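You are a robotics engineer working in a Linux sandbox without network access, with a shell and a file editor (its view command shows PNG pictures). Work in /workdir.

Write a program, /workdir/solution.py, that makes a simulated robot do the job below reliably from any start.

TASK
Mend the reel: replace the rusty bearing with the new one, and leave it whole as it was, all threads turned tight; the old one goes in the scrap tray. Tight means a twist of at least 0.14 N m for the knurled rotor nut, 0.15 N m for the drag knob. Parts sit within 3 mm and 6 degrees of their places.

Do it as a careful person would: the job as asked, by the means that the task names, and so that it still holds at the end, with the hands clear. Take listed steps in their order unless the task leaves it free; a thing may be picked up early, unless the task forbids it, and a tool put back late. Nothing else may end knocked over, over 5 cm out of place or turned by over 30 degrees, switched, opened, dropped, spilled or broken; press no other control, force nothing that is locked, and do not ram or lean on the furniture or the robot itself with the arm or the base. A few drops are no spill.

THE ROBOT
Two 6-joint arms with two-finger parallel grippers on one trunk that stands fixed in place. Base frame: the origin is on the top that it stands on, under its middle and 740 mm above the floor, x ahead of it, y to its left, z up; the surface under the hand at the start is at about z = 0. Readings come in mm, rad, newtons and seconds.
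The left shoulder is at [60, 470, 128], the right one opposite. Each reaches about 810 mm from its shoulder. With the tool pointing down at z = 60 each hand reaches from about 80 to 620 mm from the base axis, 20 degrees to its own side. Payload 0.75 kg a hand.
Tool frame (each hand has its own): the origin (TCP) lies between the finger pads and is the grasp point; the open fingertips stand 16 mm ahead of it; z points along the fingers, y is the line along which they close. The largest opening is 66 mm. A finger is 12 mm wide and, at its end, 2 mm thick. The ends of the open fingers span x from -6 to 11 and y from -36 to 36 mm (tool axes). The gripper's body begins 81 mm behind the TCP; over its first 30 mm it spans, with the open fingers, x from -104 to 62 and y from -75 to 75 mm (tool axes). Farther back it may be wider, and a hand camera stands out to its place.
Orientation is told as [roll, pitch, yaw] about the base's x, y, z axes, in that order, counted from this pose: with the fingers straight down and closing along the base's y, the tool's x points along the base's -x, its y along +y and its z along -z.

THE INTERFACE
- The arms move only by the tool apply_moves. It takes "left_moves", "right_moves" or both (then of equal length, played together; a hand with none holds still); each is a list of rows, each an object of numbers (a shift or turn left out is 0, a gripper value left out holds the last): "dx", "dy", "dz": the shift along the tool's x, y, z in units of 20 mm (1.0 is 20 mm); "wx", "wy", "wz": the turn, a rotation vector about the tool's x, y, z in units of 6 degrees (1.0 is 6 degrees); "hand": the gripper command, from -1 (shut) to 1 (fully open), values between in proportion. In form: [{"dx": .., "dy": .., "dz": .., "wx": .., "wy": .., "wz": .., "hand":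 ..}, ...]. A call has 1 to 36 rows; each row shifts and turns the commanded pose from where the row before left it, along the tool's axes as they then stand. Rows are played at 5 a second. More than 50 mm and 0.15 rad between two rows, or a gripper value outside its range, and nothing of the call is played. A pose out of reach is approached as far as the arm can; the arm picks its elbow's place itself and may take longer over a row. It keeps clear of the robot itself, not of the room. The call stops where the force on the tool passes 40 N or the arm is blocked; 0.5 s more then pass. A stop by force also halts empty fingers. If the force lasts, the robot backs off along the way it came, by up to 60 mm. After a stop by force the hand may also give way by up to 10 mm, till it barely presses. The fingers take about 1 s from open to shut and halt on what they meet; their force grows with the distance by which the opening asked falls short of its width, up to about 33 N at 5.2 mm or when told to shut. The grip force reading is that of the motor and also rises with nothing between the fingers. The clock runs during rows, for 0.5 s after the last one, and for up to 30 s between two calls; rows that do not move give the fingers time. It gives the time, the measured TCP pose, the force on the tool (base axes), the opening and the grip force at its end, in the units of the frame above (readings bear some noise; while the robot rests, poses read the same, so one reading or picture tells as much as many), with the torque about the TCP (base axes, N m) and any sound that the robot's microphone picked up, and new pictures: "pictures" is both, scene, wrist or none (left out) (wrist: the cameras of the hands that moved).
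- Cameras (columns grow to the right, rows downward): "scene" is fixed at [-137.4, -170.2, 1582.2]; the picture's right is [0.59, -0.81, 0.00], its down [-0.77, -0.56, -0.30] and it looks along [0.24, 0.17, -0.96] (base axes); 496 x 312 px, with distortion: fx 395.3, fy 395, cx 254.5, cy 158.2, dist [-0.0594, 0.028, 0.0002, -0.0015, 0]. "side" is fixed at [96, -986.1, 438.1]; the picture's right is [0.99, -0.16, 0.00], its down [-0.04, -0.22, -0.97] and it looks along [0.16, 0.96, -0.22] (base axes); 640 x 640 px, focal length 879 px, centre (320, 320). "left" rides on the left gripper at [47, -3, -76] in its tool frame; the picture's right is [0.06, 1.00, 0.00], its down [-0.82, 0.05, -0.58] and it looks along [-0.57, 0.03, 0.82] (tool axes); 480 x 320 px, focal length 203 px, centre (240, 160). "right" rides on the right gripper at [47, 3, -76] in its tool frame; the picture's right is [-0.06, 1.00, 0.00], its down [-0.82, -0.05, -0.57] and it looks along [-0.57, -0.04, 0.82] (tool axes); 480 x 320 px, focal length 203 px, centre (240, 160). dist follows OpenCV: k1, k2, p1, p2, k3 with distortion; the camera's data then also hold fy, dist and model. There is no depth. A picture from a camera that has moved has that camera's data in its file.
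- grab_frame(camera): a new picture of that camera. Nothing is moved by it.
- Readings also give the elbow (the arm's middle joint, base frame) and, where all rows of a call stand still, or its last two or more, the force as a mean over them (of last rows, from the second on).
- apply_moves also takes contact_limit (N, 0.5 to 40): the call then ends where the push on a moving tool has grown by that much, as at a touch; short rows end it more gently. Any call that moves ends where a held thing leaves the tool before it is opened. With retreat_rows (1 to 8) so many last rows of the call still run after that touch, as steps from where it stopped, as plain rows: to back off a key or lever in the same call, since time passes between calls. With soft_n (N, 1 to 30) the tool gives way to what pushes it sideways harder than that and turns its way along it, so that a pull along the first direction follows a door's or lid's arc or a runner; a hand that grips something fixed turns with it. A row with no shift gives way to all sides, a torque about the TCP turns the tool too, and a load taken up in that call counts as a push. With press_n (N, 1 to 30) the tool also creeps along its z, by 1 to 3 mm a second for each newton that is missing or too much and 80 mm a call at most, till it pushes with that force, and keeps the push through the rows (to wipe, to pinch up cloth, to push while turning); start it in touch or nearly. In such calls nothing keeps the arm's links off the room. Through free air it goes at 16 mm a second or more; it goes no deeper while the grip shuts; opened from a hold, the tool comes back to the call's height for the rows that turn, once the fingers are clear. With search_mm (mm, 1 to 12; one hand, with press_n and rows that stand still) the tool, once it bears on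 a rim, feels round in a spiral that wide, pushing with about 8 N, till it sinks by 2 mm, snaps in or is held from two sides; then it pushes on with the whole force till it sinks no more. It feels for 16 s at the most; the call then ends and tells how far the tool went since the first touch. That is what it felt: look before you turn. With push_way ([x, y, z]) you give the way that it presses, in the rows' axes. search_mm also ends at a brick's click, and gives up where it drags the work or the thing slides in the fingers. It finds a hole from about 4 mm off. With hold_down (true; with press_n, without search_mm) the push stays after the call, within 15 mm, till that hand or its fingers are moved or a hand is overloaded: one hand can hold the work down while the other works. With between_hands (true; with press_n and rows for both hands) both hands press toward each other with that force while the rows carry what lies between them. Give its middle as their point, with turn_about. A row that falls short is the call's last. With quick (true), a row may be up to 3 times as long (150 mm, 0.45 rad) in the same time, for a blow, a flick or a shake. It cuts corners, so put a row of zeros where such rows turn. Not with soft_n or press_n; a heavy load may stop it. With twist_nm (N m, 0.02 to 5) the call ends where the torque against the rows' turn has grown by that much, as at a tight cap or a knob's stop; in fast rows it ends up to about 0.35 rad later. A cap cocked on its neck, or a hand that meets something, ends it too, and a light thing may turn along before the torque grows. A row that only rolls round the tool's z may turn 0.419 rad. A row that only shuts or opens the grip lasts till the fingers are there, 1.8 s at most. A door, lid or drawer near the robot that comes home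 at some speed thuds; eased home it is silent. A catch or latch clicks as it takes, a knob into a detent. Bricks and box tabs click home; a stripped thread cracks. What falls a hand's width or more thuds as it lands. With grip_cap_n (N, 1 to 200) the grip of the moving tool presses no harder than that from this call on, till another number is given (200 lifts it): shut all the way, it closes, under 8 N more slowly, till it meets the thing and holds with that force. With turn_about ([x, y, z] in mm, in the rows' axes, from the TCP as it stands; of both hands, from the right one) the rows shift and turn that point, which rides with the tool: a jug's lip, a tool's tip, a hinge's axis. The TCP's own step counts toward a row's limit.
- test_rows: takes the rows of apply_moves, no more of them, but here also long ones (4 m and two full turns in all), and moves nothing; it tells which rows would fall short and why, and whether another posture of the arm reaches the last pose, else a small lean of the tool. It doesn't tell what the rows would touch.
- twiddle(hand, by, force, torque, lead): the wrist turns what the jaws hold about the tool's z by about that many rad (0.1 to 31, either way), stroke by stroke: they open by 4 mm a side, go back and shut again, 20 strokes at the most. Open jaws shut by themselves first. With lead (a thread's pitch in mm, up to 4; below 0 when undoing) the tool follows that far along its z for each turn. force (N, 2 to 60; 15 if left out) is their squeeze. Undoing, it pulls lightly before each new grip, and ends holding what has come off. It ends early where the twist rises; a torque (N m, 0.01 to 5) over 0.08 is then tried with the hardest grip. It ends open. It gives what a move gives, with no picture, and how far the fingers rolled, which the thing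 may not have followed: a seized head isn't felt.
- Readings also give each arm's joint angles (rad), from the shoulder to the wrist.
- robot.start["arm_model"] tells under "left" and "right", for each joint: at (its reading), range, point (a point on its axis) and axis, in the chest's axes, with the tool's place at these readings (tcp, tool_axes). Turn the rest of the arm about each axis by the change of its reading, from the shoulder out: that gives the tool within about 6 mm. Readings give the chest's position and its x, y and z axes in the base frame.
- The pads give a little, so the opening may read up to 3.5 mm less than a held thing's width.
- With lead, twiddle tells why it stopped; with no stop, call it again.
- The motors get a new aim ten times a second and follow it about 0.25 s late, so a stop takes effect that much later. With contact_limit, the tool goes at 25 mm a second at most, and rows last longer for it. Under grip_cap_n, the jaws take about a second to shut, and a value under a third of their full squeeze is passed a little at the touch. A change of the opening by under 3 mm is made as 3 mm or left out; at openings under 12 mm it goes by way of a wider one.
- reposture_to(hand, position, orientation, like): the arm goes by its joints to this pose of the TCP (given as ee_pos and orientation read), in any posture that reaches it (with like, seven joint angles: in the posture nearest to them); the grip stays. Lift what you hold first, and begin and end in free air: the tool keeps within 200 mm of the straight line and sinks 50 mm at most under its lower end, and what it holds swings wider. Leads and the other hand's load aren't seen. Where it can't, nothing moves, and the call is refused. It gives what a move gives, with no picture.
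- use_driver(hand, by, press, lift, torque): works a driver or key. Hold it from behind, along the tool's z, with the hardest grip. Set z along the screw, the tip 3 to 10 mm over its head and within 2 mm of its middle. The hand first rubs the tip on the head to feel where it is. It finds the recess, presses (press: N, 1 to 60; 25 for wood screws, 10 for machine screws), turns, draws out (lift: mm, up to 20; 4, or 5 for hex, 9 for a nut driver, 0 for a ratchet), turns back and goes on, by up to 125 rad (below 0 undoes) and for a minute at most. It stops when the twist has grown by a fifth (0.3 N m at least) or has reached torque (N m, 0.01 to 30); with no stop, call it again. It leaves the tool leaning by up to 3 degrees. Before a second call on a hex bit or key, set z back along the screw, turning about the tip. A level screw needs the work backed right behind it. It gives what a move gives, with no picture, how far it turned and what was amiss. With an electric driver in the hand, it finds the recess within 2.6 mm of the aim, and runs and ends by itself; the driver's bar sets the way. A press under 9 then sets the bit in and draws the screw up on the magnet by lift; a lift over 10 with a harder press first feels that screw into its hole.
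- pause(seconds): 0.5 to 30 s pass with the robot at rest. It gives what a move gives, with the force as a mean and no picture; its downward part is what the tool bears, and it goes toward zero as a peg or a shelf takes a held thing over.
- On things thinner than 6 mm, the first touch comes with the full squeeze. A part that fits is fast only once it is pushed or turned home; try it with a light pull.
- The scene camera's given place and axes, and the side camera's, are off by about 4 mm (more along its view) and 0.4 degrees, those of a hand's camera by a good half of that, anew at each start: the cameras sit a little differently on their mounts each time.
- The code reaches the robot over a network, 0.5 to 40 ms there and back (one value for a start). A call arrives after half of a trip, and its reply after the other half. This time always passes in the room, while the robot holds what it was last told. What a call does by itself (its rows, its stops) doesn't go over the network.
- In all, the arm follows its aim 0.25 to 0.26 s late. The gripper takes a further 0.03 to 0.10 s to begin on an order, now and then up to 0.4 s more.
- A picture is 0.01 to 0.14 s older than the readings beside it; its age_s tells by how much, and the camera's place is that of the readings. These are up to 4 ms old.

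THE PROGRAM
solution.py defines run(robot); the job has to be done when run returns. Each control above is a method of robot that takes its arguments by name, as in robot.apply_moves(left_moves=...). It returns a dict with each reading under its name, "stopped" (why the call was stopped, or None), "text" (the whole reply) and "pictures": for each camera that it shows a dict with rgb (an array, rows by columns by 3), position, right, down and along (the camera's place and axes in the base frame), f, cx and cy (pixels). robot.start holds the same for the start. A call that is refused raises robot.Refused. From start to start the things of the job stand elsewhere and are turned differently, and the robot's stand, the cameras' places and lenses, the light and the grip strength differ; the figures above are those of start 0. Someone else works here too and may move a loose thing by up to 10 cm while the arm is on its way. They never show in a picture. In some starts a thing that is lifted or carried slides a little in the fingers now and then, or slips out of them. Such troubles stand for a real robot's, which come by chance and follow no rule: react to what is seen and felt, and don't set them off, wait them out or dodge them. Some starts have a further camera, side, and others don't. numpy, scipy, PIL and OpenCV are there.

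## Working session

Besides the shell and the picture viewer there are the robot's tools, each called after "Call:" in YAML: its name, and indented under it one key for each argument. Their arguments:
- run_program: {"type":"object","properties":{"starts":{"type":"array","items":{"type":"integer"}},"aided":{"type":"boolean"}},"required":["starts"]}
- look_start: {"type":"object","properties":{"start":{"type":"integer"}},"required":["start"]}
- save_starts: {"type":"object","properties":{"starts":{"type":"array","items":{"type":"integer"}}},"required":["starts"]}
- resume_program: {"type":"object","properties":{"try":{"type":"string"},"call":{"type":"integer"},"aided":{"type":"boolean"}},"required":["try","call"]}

Start 0 reads:
t: 0.0
left_ee_pos: [250.0, 147.1, 362.7]
left_orientation: [0.009, 0.005, 0.0]
left_ft_force: [0.1, 0.8, -0.3]
left_ft_torque: [0.02, 0.04, -0.01]
left_width: 65.9
left_finger_force: 0.1
left_joint angles: [1.038, 0.201, 0.0, 0.84, 0.0, 2.114, 1.038]
left_elbow: [120.0, 368.2, 410.0]
right_ee_pos: [300.4, -469.6, 326.6]
right_orientation: [0.002, 0.005, -0.002]
right_ft_force: [0.6, 0.0, -0.2]
right_ft_torque: [-0.03, -0.04, 0.01]
right_width: 65.9
right_finger_force: 0.1
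right_joint angles: [0.0, -0.337, 0.0, 1.583, 0.002, 1.901, 0.002]
right_elbow: [16.8, -470.1, 431.0]
chest position: [0.0, -0.0, 128.1]
chest axes: [[1.0, 0.0, 0.0], [0.0, 1.0, 0.0], [0.0, 0.0, 1.0]]
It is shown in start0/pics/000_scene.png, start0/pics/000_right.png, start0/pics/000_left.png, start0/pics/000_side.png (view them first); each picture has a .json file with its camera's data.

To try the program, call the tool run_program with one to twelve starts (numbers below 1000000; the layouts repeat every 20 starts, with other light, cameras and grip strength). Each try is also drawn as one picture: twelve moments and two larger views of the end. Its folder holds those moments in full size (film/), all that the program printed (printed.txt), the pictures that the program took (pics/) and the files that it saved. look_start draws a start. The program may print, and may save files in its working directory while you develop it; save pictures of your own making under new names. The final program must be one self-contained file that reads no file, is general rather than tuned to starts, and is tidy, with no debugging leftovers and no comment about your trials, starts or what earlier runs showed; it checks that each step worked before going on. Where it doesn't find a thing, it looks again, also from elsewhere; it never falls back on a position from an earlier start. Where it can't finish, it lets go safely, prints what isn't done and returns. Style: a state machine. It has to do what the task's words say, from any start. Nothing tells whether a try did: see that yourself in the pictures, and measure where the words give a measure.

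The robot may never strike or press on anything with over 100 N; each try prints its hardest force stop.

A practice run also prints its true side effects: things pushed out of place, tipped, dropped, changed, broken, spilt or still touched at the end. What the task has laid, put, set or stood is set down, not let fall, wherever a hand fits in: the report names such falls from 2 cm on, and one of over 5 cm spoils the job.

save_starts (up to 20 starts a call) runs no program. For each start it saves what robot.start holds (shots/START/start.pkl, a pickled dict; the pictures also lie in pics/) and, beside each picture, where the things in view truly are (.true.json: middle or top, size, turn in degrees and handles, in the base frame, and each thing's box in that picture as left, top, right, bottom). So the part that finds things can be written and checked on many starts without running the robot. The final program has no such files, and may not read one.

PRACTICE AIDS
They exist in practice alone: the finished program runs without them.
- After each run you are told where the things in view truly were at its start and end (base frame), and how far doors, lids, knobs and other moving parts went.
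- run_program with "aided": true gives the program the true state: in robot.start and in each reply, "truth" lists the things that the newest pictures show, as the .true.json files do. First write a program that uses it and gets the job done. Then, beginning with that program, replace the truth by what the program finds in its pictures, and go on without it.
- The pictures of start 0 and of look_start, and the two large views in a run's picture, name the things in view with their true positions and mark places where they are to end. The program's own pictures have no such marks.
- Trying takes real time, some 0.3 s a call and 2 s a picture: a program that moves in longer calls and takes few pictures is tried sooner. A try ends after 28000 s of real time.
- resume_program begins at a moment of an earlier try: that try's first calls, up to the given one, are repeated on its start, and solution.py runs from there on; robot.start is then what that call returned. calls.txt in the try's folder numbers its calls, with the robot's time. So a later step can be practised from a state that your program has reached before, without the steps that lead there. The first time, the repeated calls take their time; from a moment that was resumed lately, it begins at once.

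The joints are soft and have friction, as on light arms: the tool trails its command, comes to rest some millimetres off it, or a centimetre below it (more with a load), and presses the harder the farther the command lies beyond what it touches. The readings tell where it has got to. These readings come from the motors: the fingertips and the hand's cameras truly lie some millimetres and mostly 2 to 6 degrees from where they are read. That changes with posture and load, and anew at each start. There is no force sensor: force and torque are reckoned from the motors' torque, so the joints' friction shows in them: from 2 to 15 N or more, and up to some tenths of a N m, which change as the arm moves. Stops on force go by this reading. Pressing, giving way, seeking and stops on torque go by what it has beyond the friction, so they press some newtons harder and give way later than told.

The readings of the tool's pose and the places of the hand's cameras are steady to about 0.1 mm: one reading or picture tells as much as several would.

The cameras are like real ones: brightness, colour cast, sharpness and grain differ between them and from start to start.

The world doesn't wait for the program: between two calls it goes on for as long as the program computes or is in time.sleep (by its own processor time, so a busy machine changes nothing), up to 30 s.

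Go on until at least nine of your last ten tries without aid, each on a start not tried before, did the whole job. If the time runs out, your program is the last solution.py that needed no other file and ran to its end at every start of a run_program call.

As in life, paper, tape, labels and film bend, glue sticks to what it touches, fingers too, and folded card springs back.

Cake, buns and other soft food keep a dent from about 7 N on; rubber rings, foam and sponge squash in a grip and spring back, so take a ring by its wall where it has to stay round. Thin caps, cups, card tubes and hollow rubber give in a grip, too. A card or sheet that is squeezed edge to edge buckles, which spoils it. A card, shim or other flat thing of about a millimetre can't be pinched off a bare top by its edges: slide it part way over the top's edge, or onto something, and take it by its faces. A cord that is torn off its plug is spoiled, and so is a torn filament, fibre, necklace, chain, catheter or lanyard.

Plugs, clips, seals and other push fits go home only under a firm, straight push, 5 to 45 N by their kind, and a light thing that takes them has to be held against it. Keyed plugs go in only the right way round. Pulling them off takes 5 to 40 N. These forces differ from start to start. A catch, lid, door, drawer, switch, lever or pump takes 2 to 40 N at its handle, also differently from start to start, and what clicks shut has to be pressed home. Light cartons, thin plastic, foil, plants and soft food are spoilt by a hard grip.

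```bash
cd /workdir; ls -laR . | head -50; cat start0/pics/*.json; nproc; free -g; python3 -V; pip list 2>/dev/null
```

```text
.:
total 16
drwxr-xr-x  4 agent agent 4096 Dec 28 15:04 .
drwxr-xr-x 22 root  root  4096 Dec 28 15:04 ..
drwxr-xr-x  2 agent agent 4096 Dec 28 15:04 pics
drwxr-xr-x  3 agent agent 4096 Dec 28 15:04 start0

./pics:
total 8
drwxr-xr-x 2 agent agent 4096 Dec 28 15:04 .
drwxr-xr-x 4 agent agent 4096 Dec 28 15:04 ..

./start0:
total 12
drwxr-xr-x 3 agent agent 4096 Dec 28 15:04 .
drwxr-xr-x 4 agent agent 4096 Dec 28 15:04 ..
drwxr-xr-x 2 agent agent 4096 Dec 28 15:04 pics

./start0/pics:
total 1228
drwxr-xr-x 2 agent agent   4096 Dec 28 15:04 .
drwxr-xr-x 3 agent agent   4096 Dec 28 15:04 ..
-rw-r--r-- 1 agent agent    195 Jan  1  1970 000_left.json
-rw-r--r-- 1 agent agent 192360 Jan  1  1970 000_left.png
-rw-r--r-- 1 agent agent    197 Jan  1  1970 000_right.json
-rw-r--r-- 1 agent agent 188251 Jan  1  1970 000_right.png
-rw-r--r-- 1 agent agent    275 Jan  1  1970 000_scene.json
-rw-r--r-- 1 agent agent 259565 Jan  1  1970 000_scene.png
-rw-r--r-- 1 agent agent    195 Jan  1  1970 000_side.json
-rw-r--r-- 1 agent agent 587830 Jan  1  1970 000_side.png
{"position": [203.8, 142.6, 438.3], "right": [-0.0601, 0.9982, 0.0105], "down": [0.8205, 0.0435, 0.5699], "along": [0.5684, 0.0428, -0.8216], "f": 203.3, "cx": 240.0, "cy": 160.0, "age_s": 0.028}{"position": [253.0, -467.4, 402.2], "right": [0.0616, 0.9981, 0.0011], "down": [0.8211, -0.0513, 0.5684], "along": [0.5675, -0.0341, -0.8228], "f": 203.3, "cx": 240.0, "cy": 160.0, "age_s": 0.042}{"position": [-137.4, -170.2, 1582.2], "right": [0.5881, -0.8088, 0.0], "down": [-0.7726, -0.5617, -0.2958], "along": [0.2393, 0.174, -0.9552], "f": 395.3, "cx": 254.5, "cy": 158.2, "fy": 395.0, "dist": [-0.0594, 0.028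, 0.0002, -0.0015, 0], "model": "radial", "age_s": 0.034}{"position": [96.0, -986.1, 438.1], "right": [0.9863, -0.1647, 0.0], "down": [-0.0369, -0.2211, -0.9745], "along": [0.1605, 0.9612, -0.2242], "f": 879.2, "cx": 320.0, "cy": 320.0, "age_s": 0.049}2
               total        used        free      shared  buff/cache   available
Mem:               3           0           3           0           0           3
Swap:              0           0           0
Python 3.13.15
```

View /workdir/start0/pics/000_scene.png

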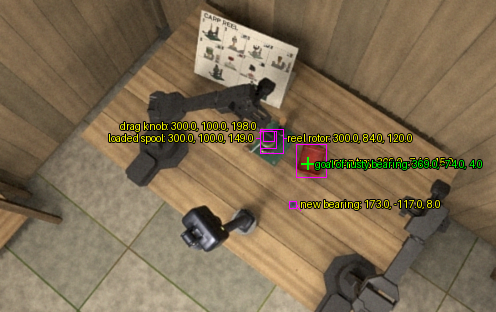

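View /workdir/start0/pics/000_right.png

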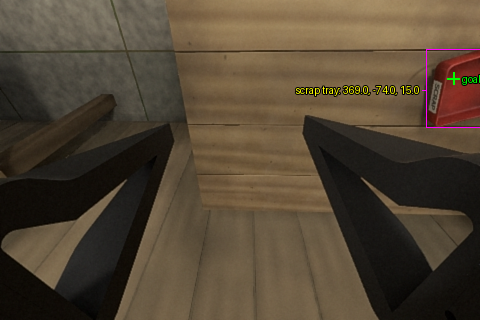

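View /workdir/start0/pics/000_left.png

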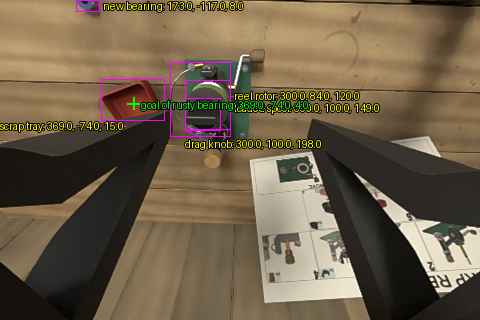

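View /workdir/start0/pics/000_side.png

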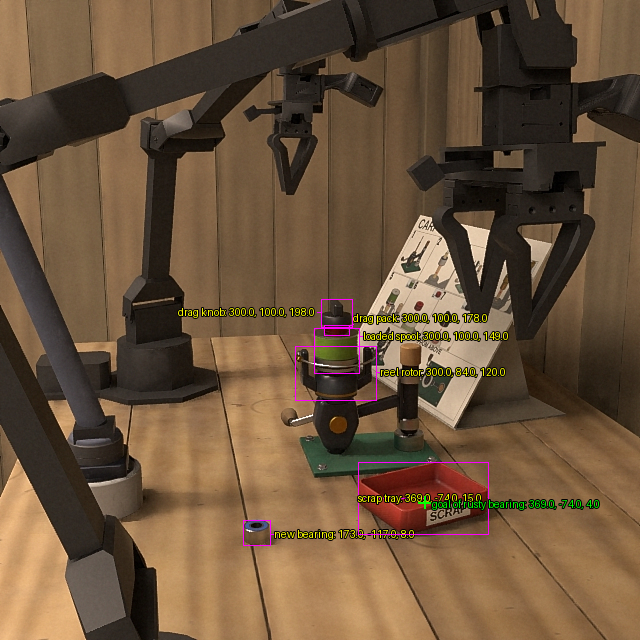

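Call:
save_starts:
  starts: [0,1,2,3,4,5,6,7,8,9,10,11,12,13,14,15,16,17,18,19]

```text
shots/0: start.pkl, pics/000_scene.true.json, pics/000_right.true.json, pics/000_left.true.json, pics/000_side.true.json
shots/1: start.pkl, pics/000_scene.true.json, pics/000_right.true.json, pics/000_left.true.json, pics/000_side.true.json
shots/2: start.pkl, pics/000_scene.true.json, pics/000_right.true.json, pics/000_left.true.json, pics/000_side.true.json
shots/3: start.pkl, pics/000_scene.true.json, pics/000_right.true.json, pics/000_left.true.json, pics/000_side.true.json
shots/4: start.pkl, pics/000_scene.true.json, pics/000_right.true.json, pics/000_left.true.json, pics/000_side.true.json
shots/5: start.pkl, pics/000_scene.true.json, pics/000_right.true.json, pics/000_left.true.json, pics/000_side.true.json
shots/6: start.pkl, pics/000_scene.true.json, pics/000_right.true.json, pics/000_left.true.json, pics/000_side.true.json
shots/7: start.pkl, pics/000_scene.true.json, pics/000_right.true.json, pics/000_left.true.json, pics/000_side.true.json
shots/8: start.pkl, pics/000_scene.true.json, pics/000_right.true.json, pics/000_left.true.json, pics/000_side.true.json
shots/9: start.pkl, pics/000_scene.true.json, pics/000_right.true.json, pics/000_left.true.json, pics/000_side.true.json
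shots/10: start.pkl, pics/000_scene.true.json, pics/000_right.true.json, pics/000_left.true.json, pics/000_side.true.json
shots/11: start.pkl, pics/000_scene.true.json, pics/000_right.true.json, pics/000_left.true.json, pics/000_side.true.json
shots/12: start.pkl, pics/000_scene.true.json, pics/000_right.true.json, pics/000_left.true.json, pics/000_side.true.json
shots/13: start.pkl, pics/000_scene.true.json, pics/000_right.true.json, pics/000_left.true.json, pics/000_side.true.json
shots/14: start.pkl, pics/000_scene.true.json, pics/000_right.true.json, pics/000_left.true.json, pics/000_side.true.json
shots/15: start.pkl, pics/000_scene.true.json, pics/000_right.true.json, pics/000_left.true.json, pics/000_side.true.json
shots/16: start.pkl, pics/000_scene.true.json, pics/000_right.true.json, pics/000_left.true.json, pics/000_side.true.json
shots/17: start.pkl, pics/000_scene.true.json, pics/000_right.true.json, pics/000_left.true.json, pics/000_side.true.json
shots/18: start.pkl, pics/000_scene.true.json, pics/000_right.true.json, pics/000_left.true.json, pics/000_side.true.json
shots/19: start.pkl, pics/000_scene.true.json, pics/000_right.true.json, pics/000_left.true.json, pics/000_side.true.json
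```

```bash
cd /workdir; ls -R shots/0 shots/1; cat shots/0/pics/*side*.true.json
```

```text
shots/0:
pics
start.pkl

shots/0/pics:
000_left.json
000_left.png
000_left.true.json
000_right.json
000_right.png
000_right.true.json
000_scene.json
000_scene.png
000_scene.true.json
000_side.json
000_side.png
000_side.true.json

shots/1:
pics
start.pkl

shots/1/pics:
000_left.json
000_left.png
000_left.true.json
000_right.json
000_right.png
000_right.true.json
000_scene.json
000_scene.png
000_scene.true.json
000_side.json
000_side.png
000_side.true.json
{"time_s": 0.0, "things": [{"name": "new bearing", "centre": [173.0, -117.0, 8.0], "size": [28.0, 28.0, 16.0], "yaw": -44.0, "tilt": 0, "foot_top_z": [0.0, 16.0], "box": [243, 520, 270, 545]}, {"name": "reel rotor", "centre": [300.0, 84.0, 120.0], "size": [88.0, 104.0, 60.0], "yaw": -90.0, "tilt": 0, "foot_top_z": [90.0, 150.0], "box": [295, 346, 376, 400]}, {"name": "loaded spool", "centre": [300.0, 100.0, 149.0], "size": [58.0, 58.0, 46.0], "yaw": -90.0, "tilt": 0, "foot_top_z": [126.0, 172.0], "box": [314, 328, 359, 373]}, {"name": "drag pack", "centre": [300.0, 100.0, 178.0], "size": [32.0, 32.0, 12.0], "yaw": -90.0, "tilt": 0, "foot_top_z": [172.0, 184.0], "box": [324, 325, 349, 335]}, {"name": "drag knob", "centre": [300.0, 100.0, 198.0], "size": [40.0, 40.0, 28.0], "yaw": -90.0, "tilt": 0, "foot_top_z": [184.0, 212.0], "box": [321, 299, 352, 327]}, {"name": "scrap tray inside", "top": [369.0, -74.0, 4.0], "size": [110.0, 90.0], "yaw": 19.0}, {"name": "scrap tray", "centre": [369.0, -74.0, 15.0], "size": [120.0, 100.0, 30.0], "yaw": 19.0, "tilt": 0, "foot_top_z": [0.0, 30.0], "box": [358, 462, 488, 534]}]}
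```

```bash
cd /workdir; cat > dump.py <<'E'
import pickle,json,glob,numpy as np
s=pickle.load(open('shots/0/start.pkl','rb'))
for k,v in s.items():
    if k=='pictures':
        for c,p in v.items(): print(c,{a:(b if a!='rgb' else b.shape) for a,b in p.items()})
    else: print(k,':',v)
for i in range(20):
    s=pickle.load(open(f'shots/{i}/start.pkl','rb'))
    T={}
    for f in glob.glob(f'shots/{i}/pics/*.true.json'):
        for t in json.load(open(f))['things']: T[t['name']]=t
    print(i,s['left_ee_pos'],s['right_ee_pos'],list(s['pictures']), s['pictures']['scene']['position'],s['pictures']['scene']['rgb'].shape)
    for n,t in sorted(T.items()): print('    ',n,t.get('centre',t.get('top')),t['size'],t['yaw'])
E
python3 dump.py
```

```text
stopped : None
text : t: 0.0
left_ee_pos: [250.0, 147.1, 362.7]
left_orientation: [0.009, 0.005, 0.0]
left_ft_force: [0.1, 0.8, -0.3]
left_ft_torque: [0.02, 0.04, -0.01]
left_width: 65.9
left_finger_force: 0.1
left_joint angles: [1.038, 0.201, 0.0, 0.84, 0.0, 2.114, 1.038]
left_elbow: [120.0, 368.2, 410.0]
right_ee_pos: [300.4, -469.6, 326.6]
right_orientation: [0.002, 0.005, -0.002]
right_ft_force: [0.6, 0.0, -0.2]
right_ft_torque: [-0.03, -0.04, 0.01]
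right_width: 65.9
right_finger_force: 0.1
right_joint angles: [0.0, -0.337, 0.0, 1.583, 0.002, 1.901, 0.002]
right_elbow: [16.8, -470.1, 431.0]
chest position: [0.0, -0.0, 128.1]
chest axes: [[1.0, 0.0, 0.0], [0.0, 1.0, 0.0], [0.0, 0.0, 1.0]]
t : 0.0
left_ee_pos : [250.0, 147.1, 362.7]
left_orientation : [0.009, 0.005, 0.0]
left_ft_force : [0.1, 0.8, -0.3]
left_ft_torque : [0.02, 0.04, -0.01]
left_width : 65.9
left_finger_force : 0.1
left_joint angles : [1.038, 0.201, 0.0, 0.84, 0.0, 2.114, 1.038]
left_elbow : [120.0, 368.2, 410.0]
right_ee_pos : [300.4, -469.6, 326.6]
right_orientation : [0.002, 0.005, -0.002]
right_ft_force : [0.6, 0.0, -0.2]
right_ft_torque : [-0.03, -0.04, 0.01]
right_width : 65.9
right_finger_force : 0.1
right_joint angles : [0.0, -0.337, 0.0, 1.583, 0.002, 1.901, 0.002]
right_elbow : [16.8, -470.1, 431.0]
chest position : [0.0, -0.0, 128.1]
chest axes : [[1.0, 0.0, 0.0], [0.0, 1.0, 0.0], [0.0, 0.0, 1.0]]
scene {'position': array([-137.4, -170.2, 1582.2]), 'right': array([ 0.5881, -0.8088,  0.    ]), 'down': array([-0.7726, -0.5617, -0.2958]), 'along': array([ 0.2393,  0.174 , -0.9552]), 'f': 395.3, 'cx': 254.5, 'cy': 158.2, 'fy': 395.0, 'dist': array([-0.0594,  0.028 ,  0.0002, -0.0015,  0.    ]), 'model': 'radial', 'age_s': 0.034, 'rgb': (312, 496, 3)}
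right {'position': array([ 253. , -467.4,  402.2]), 'right': array([0.0616, 0.9981, 0.0011]), 'down': array([ 0.8211, -0.0513,  0.5684]), 'along': array([ 0.5675, -0.0341, -0.8228]), 'f': 203.3, 'cx': 240.0, 'cy': 160.0, 'age_s': 0.042, 'rgb': (320, 480, 3)}
left {'position': array([203.8, 142.6, 438.3]), 'right': array([-0.0601,  0.9982,  0.0105]), 'down': array([0.8205, 0.0435, 0.5699]), 'along': array([ 0.5684,  0.0428, -0.8216]), 'f': 203.3, 'cx': 240.0, 'cy': 160.0, 'age_s': 0.028, 'rgb': (320, 480, 3)}
side {'position': array([  96. , -986.1,  438.1]), 'right': array([ 0.9863, -0.1647,  0.    ]), 'down': array([-0.0369, -0.2211, -0.9745]), 'along': array([ 0.1605,  0.9612, -0.2242]), 'f': 879.2, 'cx': 320.0, 'cy': 320.0, 'age_s': 0.049, 'rgb': (640, 640, 3)}
arm_model : {'left': {'at': [1.03882, 0.20054, 0.00017, 0.83881, 0.0, 2.11342, 1.03777], 'range': [[-3.05433, 3.05433], [-1.81514, 1.22173], [0.0, 0.0], [0.03491, 3.10669], [-3.05433, 3.05433], [-1.8326, 2.19911], [-3.05433, 3.05433]], 'point': [[60.0, 470.0, -48.0], [60.0, 470.0, 0.0], [60.0, 470.0, 0.0], [119.9, 368.2, 282.2], [207.4, 219.6, 383.5], [251.1, 145.3, 434.2], [250.5, 146.3, 329.5]], 'axis': [[0.0, 0.0, -1.0], [0.8618, 0.5072, 0.0], [0.0, 0.0, 0.0], [0.8618, 0.5072, 0.0], [-0.4373, 0.7429, -0.5068], [0.8618, 0.5072, -0.0001], [0.0057, -0.0096, 0.9999]], 'slides': [False, False, False, False, False, False, False], 'tcp': [250.0, 147.2, 234.5], 'tool_axes': [[-1.0, 0.0003, 0.0049], [0.0004, 1.0, 0.0096], [-0.0049, 0.0096, -0.9999]]}, 'right': {'at': [0.00017, -0.33632, 0.0, 1.58371, 0.0014, 1.90101, 0.00209], 'range': [[-3.05433, 3.05433], [-1.81514, 1.22173], [0.0, 0.0], [0.03491, 3.10669], [-3.05433, 3.05433], [-1.8326, 2.19911], [-3.05433, 3.05433]], 'point': [[60.0, -470.0, -48.0], [60.0, -470.0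, 0.0], [60.0, -470.0, 0.0], [17.2, -470.0, 302.9], [206.8, -470.0, 366.5], [301.6, -469.9, 398.3], [300.9, -469.8, 293.5]], 'axis': [[0.0, 0.0, 1.0], [-0.0002, 1.0, 0.0], [0.0, 0.0, 0.0], [-0.0002, 1.0, 0.0], [0.9481, 0.0002, 0.3179], [-0.0007, 1.0, 0.0013], [-0.0067, 0.0013, -1.0]], 'slides': [False, False, False, False, False, False, False], 'tcp': [300.4, -469.7, 198.5], 'tool_axes': [[-1.0, 0.0023, 0.0059], [0.0023, 1.0, 0.0013], [-0.0059, 0.0013, -1.0]]}}
0 [250.0, 147.1, 362.7] [300.4, -469.6, 326.6] ['scene', 'right', 'left', 'side'] [-137.4 -170.2 1582.2] (312, 496, 3)
     drag knob [300.0, 100.0, 198.0] [40.0, 40.0, 28.0] -90.0
     drag pack [300.0, 100.0, 178.0] [32.0, 32.0, 12.0] -90.0
     loaded spool [300.0, 100.0, 149.0] [58.0, 58.0, 46.0] -90.0
     new bearing [173.0, -117.0, 8.0] [28.0, 28.0, 16.0] -44.0
     reel rotor [300.0, 84.0, 120.0] [88.0, 104.0, 60.0] -90.0
     scrap tray [369.0, -74.0, 15.0] [120.0, 100.0, 30.0] 19.0
     scrap tray inside [369.0, -74.0, 4.0] [110.0, 90.0] 19.0
1 [298.7, 191.8, 363.1] [300.5, -470.4, 326.5] ['scene', 'right', 'left', 'side'] [-167.   -73.9 1210.1] (312, 496, 3)
     drag knob [200.0, 100.0, 198.0] [40.0, 40.0, 28.0] -90.0
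     drag pack [200.0, 100.0, 178.0] [32.0, 32.0, 12.0] -90.0
     leaflet [369.0, 416.0, 133.0] [420.0, 193.0, 265.0] -74.0
     loaded spool [200.0, 100.0, 149.0] [58.0, 58.0, 46.0] -90.0
     new bearing [157.0, -1.0, 8.0] [28.0, 28.0, 16.0] 50.0
     reel rotor [200.0, 84.0, 120.0] [88.0, 104.0, 60.0] -90.0
     scrap tray inside [270.0, -110.0, 4.0] [110.0, 90.0] -69.0
2 [311.0, 280.6, 364.0] [300.3, -470.4, 326.3] ['scene', 'right', 'left', 'side'] [-236.1  106.1 1222.4] (312, 496, 3)
     drag knob [250.0, 150.0, 198.0] [40.0, 40.0, 28.0] -90.0
     drag pack [250.0, 150.0, 178.0] [32.0, 32.0, 12.0] -90.0
     leaflet [468.0, 448.0, 133.0] [420.0, 193.0, 265.0] -77.0
     loaded spool [250.0, 150.0, 149.0] [58.0, 58.0, 46.0] -90.0
     new bearing [269.0, -193.0, 8.0] [28.0, 28.0, 16.0] -108.0
     reel rotor [250.0, 134.0, 120.0] [88.0, 104.0, 60.0] -90.0
     scrap tray inside [139.0, 27.0, 4.0] [110.0, 90.0] -152.0
3 [300.3, 470.3, 325.9] [300.5, -470.2, 326.4] ['scene', 'right', 'left', 'side'] [ -84.2   -7.4 1232.3] (312, 496, 3)
     drag knob [200.0, 100.0, 198.0] [40.0, 40.0, 28.0] -90.0
     drag pack [200.0, 100.0, 178.0] [32.0, 32.0, 12.0] -90.0
     leaflet [464.0, 304.0, 133.0] [420.0, 193.0, 265.0] -85.0
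     loaded spool [200.0, 100.0, 149.0] [58.0, 58.0, 46.0] -90.0
     new bearing [92.0, -132.0, 8.0] [28.0, 28.0, 16.0] -61.0
     reel rotor [200.0, 84.0, 120.0] [88.0, 104.0, 60.0] -90.0
     scrap tray [222.0, -184.0, 15.0] [120.0, 100.0, 30.0] -90.0
     scrap tray inside [222.0, -184.0, 4.0] [110.0, 90.0] -90.0
4 [278.6, 220.0, 363.4] [300.4, -469.9, 326.4] ['scene', 'right', 'left', 'side'] [-245.3  -76.3 1202.8] (312, 496, 3)
     drag knob [150.0, 100.0, 198.0] [40.0, 40.0, 28.0] -90.0
     drag pack [150.0, 100.0, 178.0] [32.0, 32.0, 12.0] -90.0
     leaflet [313.0, 376.0, 133.0] [420.0, 193.0, 265.0] -93.0
     loaded spool [150.0, 100.0, 149.0] [58.0, 58.0, 46.0] -90.0
     new bearing [193.0, 7.0, 8.0] [28.0, 28.0, 16.0] 31.0
     reel rotor [150.0, 84.0, 120.0] [88.0, 104.0, 60.0] -90.0
     scrap tray inside [120.0, -144.0, 4.0] [110.0, 90.0] -112.0
5 [259.8, 129.8, 362.6] [300.3, -470.1, 325.9] ['scene', 'right', 'left', 'side'] [-247.6  397.4 1562.5] (312, 496, 3)
     drag knob [250.0, 100.0, 198.0] [40.0, 40.0, 28.0] -90.0
     drag pack [250.0, 100.0, 178.0] [32.0, 32.0, 12.0] -90.0
     leaflet [415.0, 388.0, 133.0] [420.0, 193.0, 265.0] -111.0
     loaded spool [250.0, 100.0, 149.0] [58.0, 58.0, 46.0] -90.0
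     new bearing [123.0, -35.0, 8.0] [28.0, 28.0, 16.0] 79.0
     reel rotor [250.0, 84.0, 120.0] [88.0, 104.0, 60.0] -90.0
     scrap tray [293.0, -236.0, 15.0] [120.0, 100.0, 30.0] 4.0
     scrap tray inside [293.0, -236.0, 4.0] [110.0, 90.0] 4.0
6 [298.0, 192.3, 362.9] [300.0, -469.9, 326.5] ['scene', 'right', 'left', 'side'] [-176.2  118.7 1252.7] (312, 496, 3)
     drag knob [250.0, 150.0, 198.0] [40.0, 40.0, 28.0] -90.0
     drag pack [250.0, 150.0, 178.0] [32.0, 32.0, 12.0] -90.0
     leaflet [509.0, 440.0, 133.0] [420.0, 193.0, 265.0] -99.0
     loaded spool [250.0, 150.0, 149.0] [58.0, 58.0, 46.0] -90.0
     new bearing [271.0, 23.0, 8.0] [28.0, 28.0, 16.0] -140.0
     reel rotor [250.0, 134.0, 120.0] [88.0, 104.0, 60.0] -90.0
     scrap tray inside [221.0, -127.0, 4.0] [110.0, 90.0] 7.0
7 [300.4, 470.1, 325.5] [300.2, -469.6, 326.3] ['scene', 'right', 'left', 'side'] [   9.3   94.  1223. ] (312, 496, 3)
     drag knob [200.0, 50.0, 198.0] [40.0, 40.0, 28.0] -90.0
     drag pack [200.0, 50.0, 178.0] [32.0, 32.0, 12.0] -90.0
     leaflet [508.0, 264.0, 133.0] [420.0, 193.0, 265.0] -95.0
     loaded spool [200.0, 50.0, 149.0] [58.0, 58.0, 46.0] -90.0
     new bearing [212.0, -61.0, 8.0] [28.0, 28.0, 16.0] 147.0
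     reel rotor [200.0, 34.0, 120.0] [88.0, 104.0, 60.0] -90.0
     scrap tray inside [162.0, -180.0, 4.0] [110.0, 90.0] -29.0
8 [258.1, 132.6, 362.6] [300.3, -469.9, 326.1] ['scene', 'right', 'left', 'side'] [  67.9 -228.5 1298. ] (312, 496, 3)
     drag knob [300.0, 100.0, 198.0] [40.0, 40.0, 28.0] -90.0
     drag pack [300.0, 100.0, 178.0] [32.0, 32.0, 12.0] -90.0
     loaded spool [300.0, 100.0, 149.0] [58.0, 58.0, 46.0] -90.0
     new bearing [168.0, -3.0, 8.0] [28.0, 28.0, 16.0] 152.0
     reel rotor [300.0, 84.0, 120.0] [88.0, 104.0, 60.0] -90.0
     scrap tray inside [206.0, -155.0, 4.0] [110.0, 90.0] -63.0
9 [300.0, 189.0, 363.1] [300.2, -469.8, 326.0] ['scene', 'right', 'left', 'side'] [ -21.5 -114.6 1308.2] (312, 496, 3)
     drag knob [300.0, 100.0, 198.0] [40.0, 40.0, 28.0] -90.0
     drag pack [300.0, 100.0, 178.0] [32.0, 32.0, 12.0] -90.0
     loaded spool [300.0, 100.0, 149.0] [58.0, 58.0, 46.0] -90.0
     new bearing [182.0, -80.0, 8.0] [28.0, 28.0, 16.0] -145.0
     reel rotor [300.0, 84.0, 120.0] [88.0, 104.0, 60.0] -90.0
     scrap tray inside [342.0, -91.0, 4.0] [110.0, 90.0] 178.0
10 [302.2, 185.6, 363.4] [300.1, -470.0, 326.4] ['scene', 'right', 'left', 'side'] [ -82.3  291.5 1235.3] (312, 496, 3)
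     drag knob [300.0, 100.0, 198.0] [40.0, 40.0, 28.0] -90.0
     drag pack [300.0, 100.0, 178.0] [32.0, 32.0, 12.0] -90.0
     leaflet [535.0, 411.0, 133.0] [420.0, 193.0, 265.0] -82.0
     loaded spool [300.0, 100.0, 149.0] [58.0, 58.0, 46.0] -90.0
     new bearing [239.0, -15.0, 8.0] [28.0, 28.0, 16.0] 28.0
     reel rotor [300.0, 84.0, 120.0] [88.0, 104.0, 60.0] -90.0
     scrap tray inside [156.0, -145.0, 4.0] [110.0, 90.0] -125.0
11 [252.4, 143.1, 363.0] [300.3, -470.0, 326.3] ['scene', 'right', 'left', 'side'] [-247.8   42.9 1261.9] (312, 496, 3)
     drag knob [300.0, 100.0, 198.0] [40.0, 40.0, 28.0] -90.0
     drag pack [300.0, 100.0, 178.0] [32.0, 32.0, 12.0] -90.0
     loaded spool [300.0, 100.0, 149.0] [58.0, 58.0, 46.0] -90.0
     new bearing [276.0, 21.0, 8.0] [28.0, 28.0, 16.0] 148.0
     reel rotor [300.0, 84.0, 120.0] [88.0, 104.0, 60.0] -90.0
     scrap tray [192.0, -187.0, 15.0] [120.0, 100.0, 30.0] -104.0
     scrap tray inside [192.0, -187.0, 4.0] [110.0, 90.0] -104.0
12 [262.7, 124.2, 362.8] [300.5, -470.3, 326.5] ['scene', 'right', 'left', 'side'] [-212.9  146.6 1600.1] (312, 496, 3)
     drag knob [250.0, 150.0, 198.0] [40.0, 40.0, 28.0] -90.0
     drag pack [250.0, 150.0, 178.0] [32.0, 32.0, 12.0] -90.0
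     loaded spool [250.0, 150.0, 149.0] [58.0, 58.0, 46.0] -90.0
     new bearing [296.0, -81.0, 8.0] [28.0, 28.0, 16.0] -92.0
     reel rotor [250.0, 134.0, 120.0] [88.0, 104.0, 60.0] -90.0
     scrap tray [215.0, -202.0, 15.0] [120.0, 100.0, 30.0] 48.0
     scrap tray inside [215.0, -202.0, 4.0] [110.0, 90.0] 48.0
13 [260.3, 128.7, 363.4] [300.6, -470.2, 326.0] ['scene', 'right', 'left', 'side'] [ -88.   -98.7 1286.6] (312, 496, 3)
     drag knob [300.0, 50.0, 198.0] [40.0, 40.0, 28.0] -90.0
     drag pack [300.0, 50.0, 178.0] [32.0, 32.0, 12.0] -90.0
     loaded spool [300.0, 50.0, 149.0] [58.0, 58.0, 46.0] -90.0
     new bearing [290.0, -113.0, 8.0] [28.0, 28.0, 16.0] -60.0
     reel rotor [300.0, 34.0, 120.0] [88.0, 104.0, 60.0] -90.0
     scrap tray [160.0, -13.0, 15.0] [120.0, 100.0, 30.0] 48.0
     scrap tray inside [160.0, -13.0, 4.0] [110.0, 90.0] 48.0
14 [278.6, 219.8, 364.0] [300.3, -470.0, 326.0] ['scene', 'right', 'left', 'side'] [-250.7  120.2 1560.6] (312, 496, 3)
     drag knob [250.0, 150.0, 198.0] [40.0, 40.0, 28.0] -90.0
     drag pack [250.0, 150.0, 178.0] [32.0, 32.0, 12.0] -90.0
     leaflet [506.0, 398.0, 133.0] [420.0, 193.0, 265.0] -82.0
     loaded spool [250.0, 150.0, 149.0] [58.0, 58.0, 46.0] -90.0
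     new bearing [320.0, 48.0, 8.0] [28.0, 28.0, 16.0] 175.0
     reel rotor [250.0, 134.0, 120.0] [88.0, 104.0, 60.0] -90.0
     scrap tray inside [192.0, -126.0, 4.0] [110.0, 90.0] 70.0
15 [301.0, 469.7, 358.8] [293.8, -198.5, 362.9] ['scene', 'right', 'left', 'side'] [-100.2  212.5 1113.2] (312, 496, 3)
     drag knob [200.0, 50.0, 198.0] [40.0, 40.0, 28.0] -90.0
     drag pack [200.0, 50.0, 178.0] [32.0, 32.0, 12.0] -90.0
     leaflet [461.0, 274.0, 133.0] [420.0, 193.0, 265.0] -98.0
     loaded spool [200.0, 50.0, 149.0] [58.0, 58.0, 46.0] -90.0
     new bearing [149.0, -161.0, 8.0] [28.0, 28.0, 16.0] 110.0
     reel rotor [200.0, 34.0, 120.0] [88.0, 104.0, 60.0] -90.0
     scrap tray [262.0, -155.0, 15.0] [120.0, 100.0, 30.0] -106.0
     scrap tray inside [262.0, -155.0, 4.0] [110.0, 90.0] -106.0
16 [256.6, 135.8, 363.3] [300.2, -469.9, 326.3] ['scene', 'right', 'left', 'side'] [-150.3 -184.4 1127. ] (312, 496, 3)
     drag knob [250.0, 50.0, 198.0] [40.0, 40.0, 28.0] -90.0
     drag pack [250.0, 50.0, 178.0] [32.0, 32.0, 12.0] -90.0
     leaflet [508.0, 271.0, 133.0] [420.0, 193.0, 265.0] -73.0
     loaded spool [250.0, 50.0, 149.0] [58.0, 58.0, 46.0] -90.0
     new bearing [196.0, 23.0, 8.0] [28.0, 28.0, 16.0] 100.0
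     reel rotor [250.0, 34.0, 120.0] [88.0, 104.0, 60.0] -90.0
     scrap tray [333.0, -106.0, 15.0] [120.0, 100.0, 30.0] 37.0
     scrap tray inside [333.0, -106.0, 4.0] [110.0, 90.0] 37.0
17 [286.3, 209.0, 363.2] [300.4, -470.0, 325.8] ['scene', 'right', 'left', 'side'] [ -16.6 -186.4 1217.5] (312, 496, 3)
     drag knob [200.0, 100.0, 198.0] [40.0, 40.0, 28.0] -90.0
     drag pack [200.0, 100.0, 178.0] [32.0, 32.0, 12.0] -90.0
     leaflet [341.0, 388.0, 133.0] [420.0, 193.0, 265.0] -86.0
     loaded spool [200.0, 100.0, 149.0] [58.0, 58.0, 46.0] -90.0
     new bearing [314.0, -1.0, 8.0] [28.0, 28.0, 16.0] -157.0
     reel rotor [200.0, 84.0, 120.0] [88.0, 104.0, 60.0] -90.0
     scrap tray inside [214.0, -112.0, 4.0] [110.0, 90.0] 43.0
18 [287.6, 207.7, 363.0] [300.8, -470.1, 325.9] ['scene', 'right', 'left', 'side'] [ -23.5 -211.9 1282.1] (312, 496, 3)
     drag knob [200.0, 150.0, 198.0] [40.0, 40.0, 28.0] -90.0
     drag pack [200.0, 150.0, 178.0] [32.0, 32.0, 12.0] -90.0
     leaflet [367.0, 513.0, 133.0] [420.0, 193.0, 265.0] -94.0
     loaded spool [200.0, 150.0, 149.0] [58.0, 58.0, 46.0] -90.0
     new bearing [112.0, -101.0, 8.0] [28.0, 28.0, 16.0] 161.0
     reel rotor [200.0, 134.0, 120.0] [88.0, 104.0, 60.0] -90.0
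     scrap tray [289.0, -225.0, 15.0] [120.0, 100.0, 30.0] -81.0
     scrap tray inside [289.0, -225.0, 4.0] [110.0, 90.0] -81.0
19 [286.6, 304.6, 363.7] [300.8, -469.8, 325.9] ['scene', 'right', 'left', 'side'] [ -86.6  339.7 1305.2] (312, 496, 3)
     drag knob [250.0, 150.0, 198.0] [40.0, 40.0, 28.0] -90.0
     drag pack [250.0, 150.0, 178.0] [32.0, 32.0, 12.0] -90.0
     leaflet [487.0, 546.0, 133.0] [420.0, 193.0, 265.0] -108.0
     loaded spool [250.0, 150.0, 149.0] [58.0, 58.0, 46.0] -90.0
     new bearing [313.0, 233.0, 8.0] [28.0, 28.0, 16.0] -160.0
     reel rotor [250.0, 134.0, 120.0] [88.0, 104.0, 60.0] -90.0
     scrap tray inside [289.0, -118.0, 4.0] [110.0, 90.0] -163.0
```

```bash
cd /workdir; mkdir -p v; cat > mont.py <<'E'
import sys,cv2,numpy as np
def mont(files,out,cols=4,scale=1.0,crop=None,label=True):
    ims=[]
    for f in files:
        im=cv2.imread(f) if isinstance(f,str) else f
        if crop: im=im[crop[1]:crop[3],crop[0]:crop[2]]
        im=cv2.resize(im,None,fx=scale,fy=scale,interpolation=cv2.INTER_CUBIC if scale>1 else cv2.INTER_AREA)
        if label and isinstance(f,str): cv2.putText(im,f[-28:],(3,12),0,0.4,(0,255,255),1)
        ims.append(im)
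    h=max(i.shape[0] for i in ims);w=max(i.shape[1] for i in ims)
    rows=(len(ims)+cols-1)//cols
    M=np.zeros((rows*h,cols*w,3),np.uint8)
    for k,i in enumerate(ims): M[k//cols*h:k//cols*h+i.shape[0],k%cols*w:k%cols*w+i.shape[1]]=i
    cv2.imwrite(out,M)
if __name__=='__main__':
    a=sys.argv
    crop=None
    if a[4].count(',')==3: crop=[int(x) for x in a[4].split(',')]; del a[4]
    mont(a[4:],a[1],int(a[2]),float(a[3]),crop)
E
python3 mont.py v/a.jpg 3 0.8 shots/{1,2,3,5,7,19}/pics/000_side.png
python3 mont.py v/b.jpg 3 1 shots/{1,2,3,5,7,19,4,14,16}/pics/000_left.png
```

```text
(no output)
```

View /workdir/v/a.jpg

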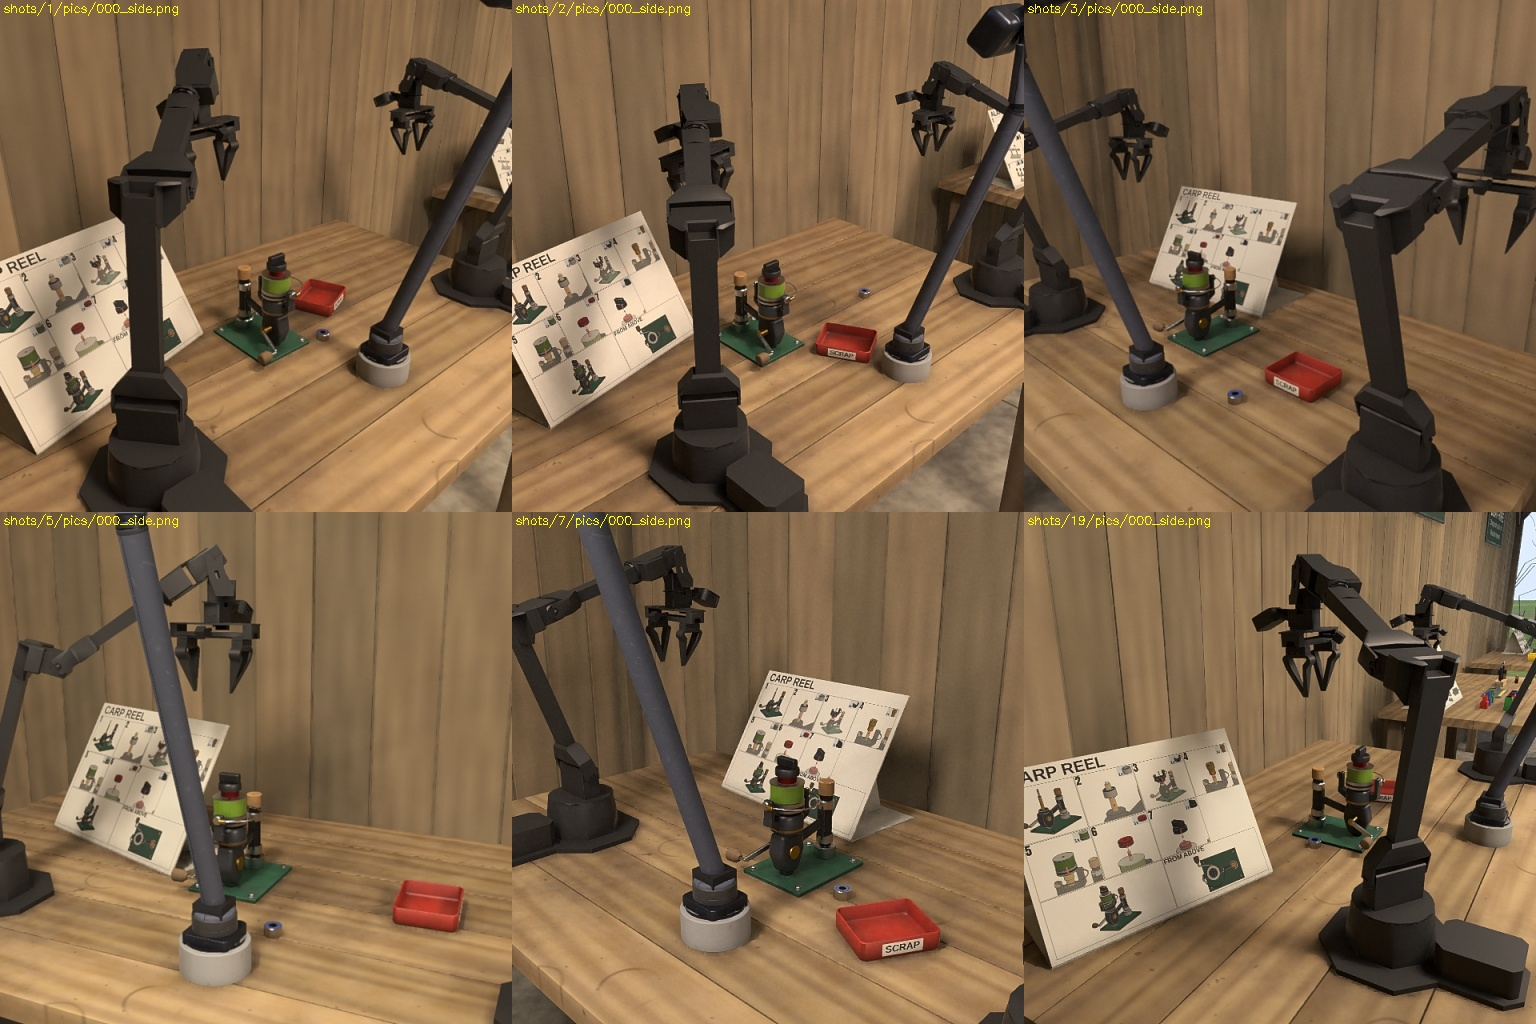

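View /workdir/v/b.jpg

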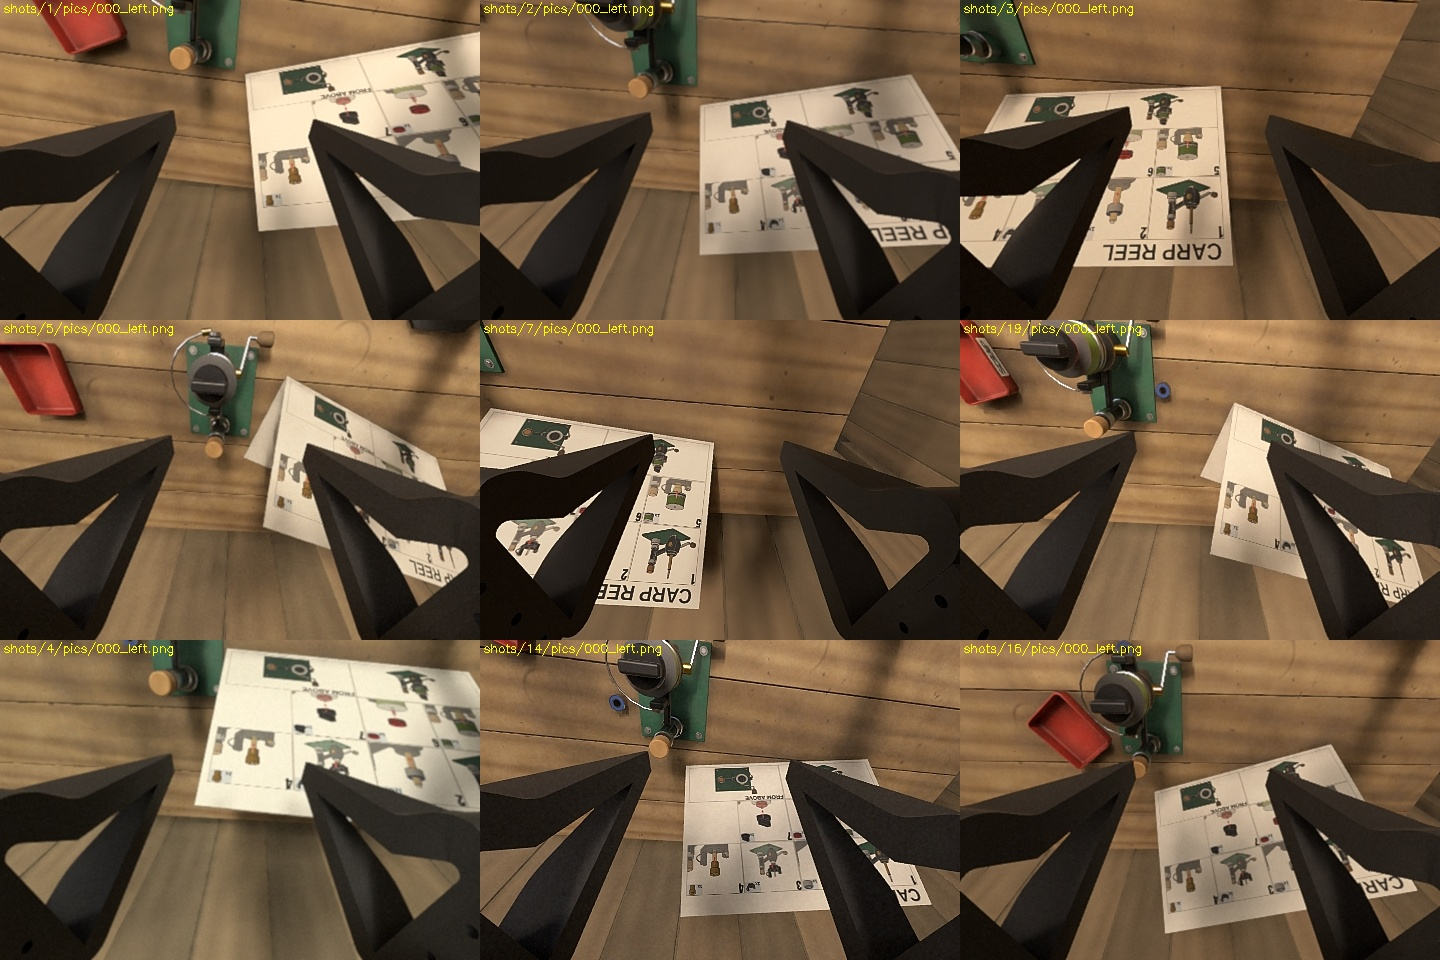

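```bash
cd /workdir; python3 mont.py v/a.jpg 1 3.5 0,260,330,600 shots/19/pics/000_side.png; python3 mont.py v/b.jpg 1 5 270,285,450,490 shots/0/pics/000_side.png; python3 -c "
import pickle
for i in range(20):
    s=pickle.load(open(f'shots/{i}/start.pkl','rb'));p=s['pictures']
    print(i,p['side']['position'],p['side']['f'],p['scene']['f'],p['left']['f'],p['right']['f'], s['arm_model']['left']['point'][1], s['chest position'])
"
```

```text
0 [  96.  -986.1  438.1] 879.2 395.3 203.3 203.3 [60.0, 470.0, 0.0] [0.0, -0.0, 128.1]
1 [-479.   741.3  623.1] 654.6 395.3 203.3 203.3 [60.0, 470.0, 0.0] [-0.0, -0.2, 128.1]
2 [-675.  1027.5  806.6] 849.2 387.3 203.3 203.3 [60.0, 470.0, 0.0] [0.1, -0.1, 127.9]
3 [-476.6 -753.7  538.1] 660.1 352.7 203.3 203.3 [60.0, 470.0, 0.0] [-0.1, -0.0, 127.7]
4 [ -641.3 -1066.1   599.9] 874.2 395.3 203.3 203.3 [60.0, 470.0, 0.0] [-0.0, -0.1, 128.2]
5 [-782.7 -416.4  503.3] 879.2 395.3 203.3 203.3 [60.0, 470.0, 0.0] [-0.1, -0.0, 127.9]
6 [-531.6 -668.8  498.8] 733.1 377.6 203.3 203.3 [60.0, 470.0, 0.0] [-0.0, 0.0, 128.2]
7 [-536.9 -642.2  504.8] 819.0 361.1 203.3 203.3 [60.0, 470.0, 0.0] [-0.0, 0.1, 127.9]
8 [-723.7 -986.4  596.2] 879.2 323.3 203.3 203.3 [60.0, 470.0, 0.0] [-0.1, 0.0, 128.1]
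9 [-416.9  951.8  436.6] 559.9 371.3 203.3 203.3 [60.0, 470.0, 0.0] [-0.0, 0.2, 127.9]
10 [-548.1  666.3  662.3] 551.9 395.3 203.3 203.3 [60.0, 470.0, 0.0] [0.1, 0.1, 127.9]
11 [ 195.  1176.1  492.6] 724.0 366.2 203.3 203.3 [60.0, 470.0, 0.0] [-0.1, 0.1, 128.1]
12 [  69.7 -951.6  441.2] 879.2 395.3 203.3 203.3 [60.0, 470.0, 0.0] [0.0, 0.2, 127.8]
13 [-563.8 -696.9  434.1] 672.4 395.3 203.3 203.3 [60.0, 470.0, 0.0] [-0.0, -0.1, 128.0]
14 [-559.7  696.4  500.1] 575.3 395.3 203.3 203.3 [60.0, 470.0, 0.0] [-0.1, 0.1, 127.9]
15 [-222.6 -632.9  561.4] 692.2 395.3 203.3 203.3 [60.0, 470.0, 0.0] [-0.0, 0.1, 128.0]
16 [-709.3  809.8  613.1] 879.2 395.3 203.3 203.3 [60.0, 470.0, 0.0] [0.2, -0.1, 128.0]
17 [-218.9  927.6  500.5] 711.2 395.3 203.3 203.3 [60.0, 470.0, 0.0] [-0.0, -0.1, 127.8]
18 [-727.7 1130.2  798. ] 797.3 331.0 203.3 203.3 [60.0, 470.0, 0.0] [0.0, 0.1, 128.2]
19 [-146.9 1140.1  523.5] 646.2 395.3 203.3 203.3 [60.0, 470.0, 0.0] [0.0, 0.0, 128.0]
```

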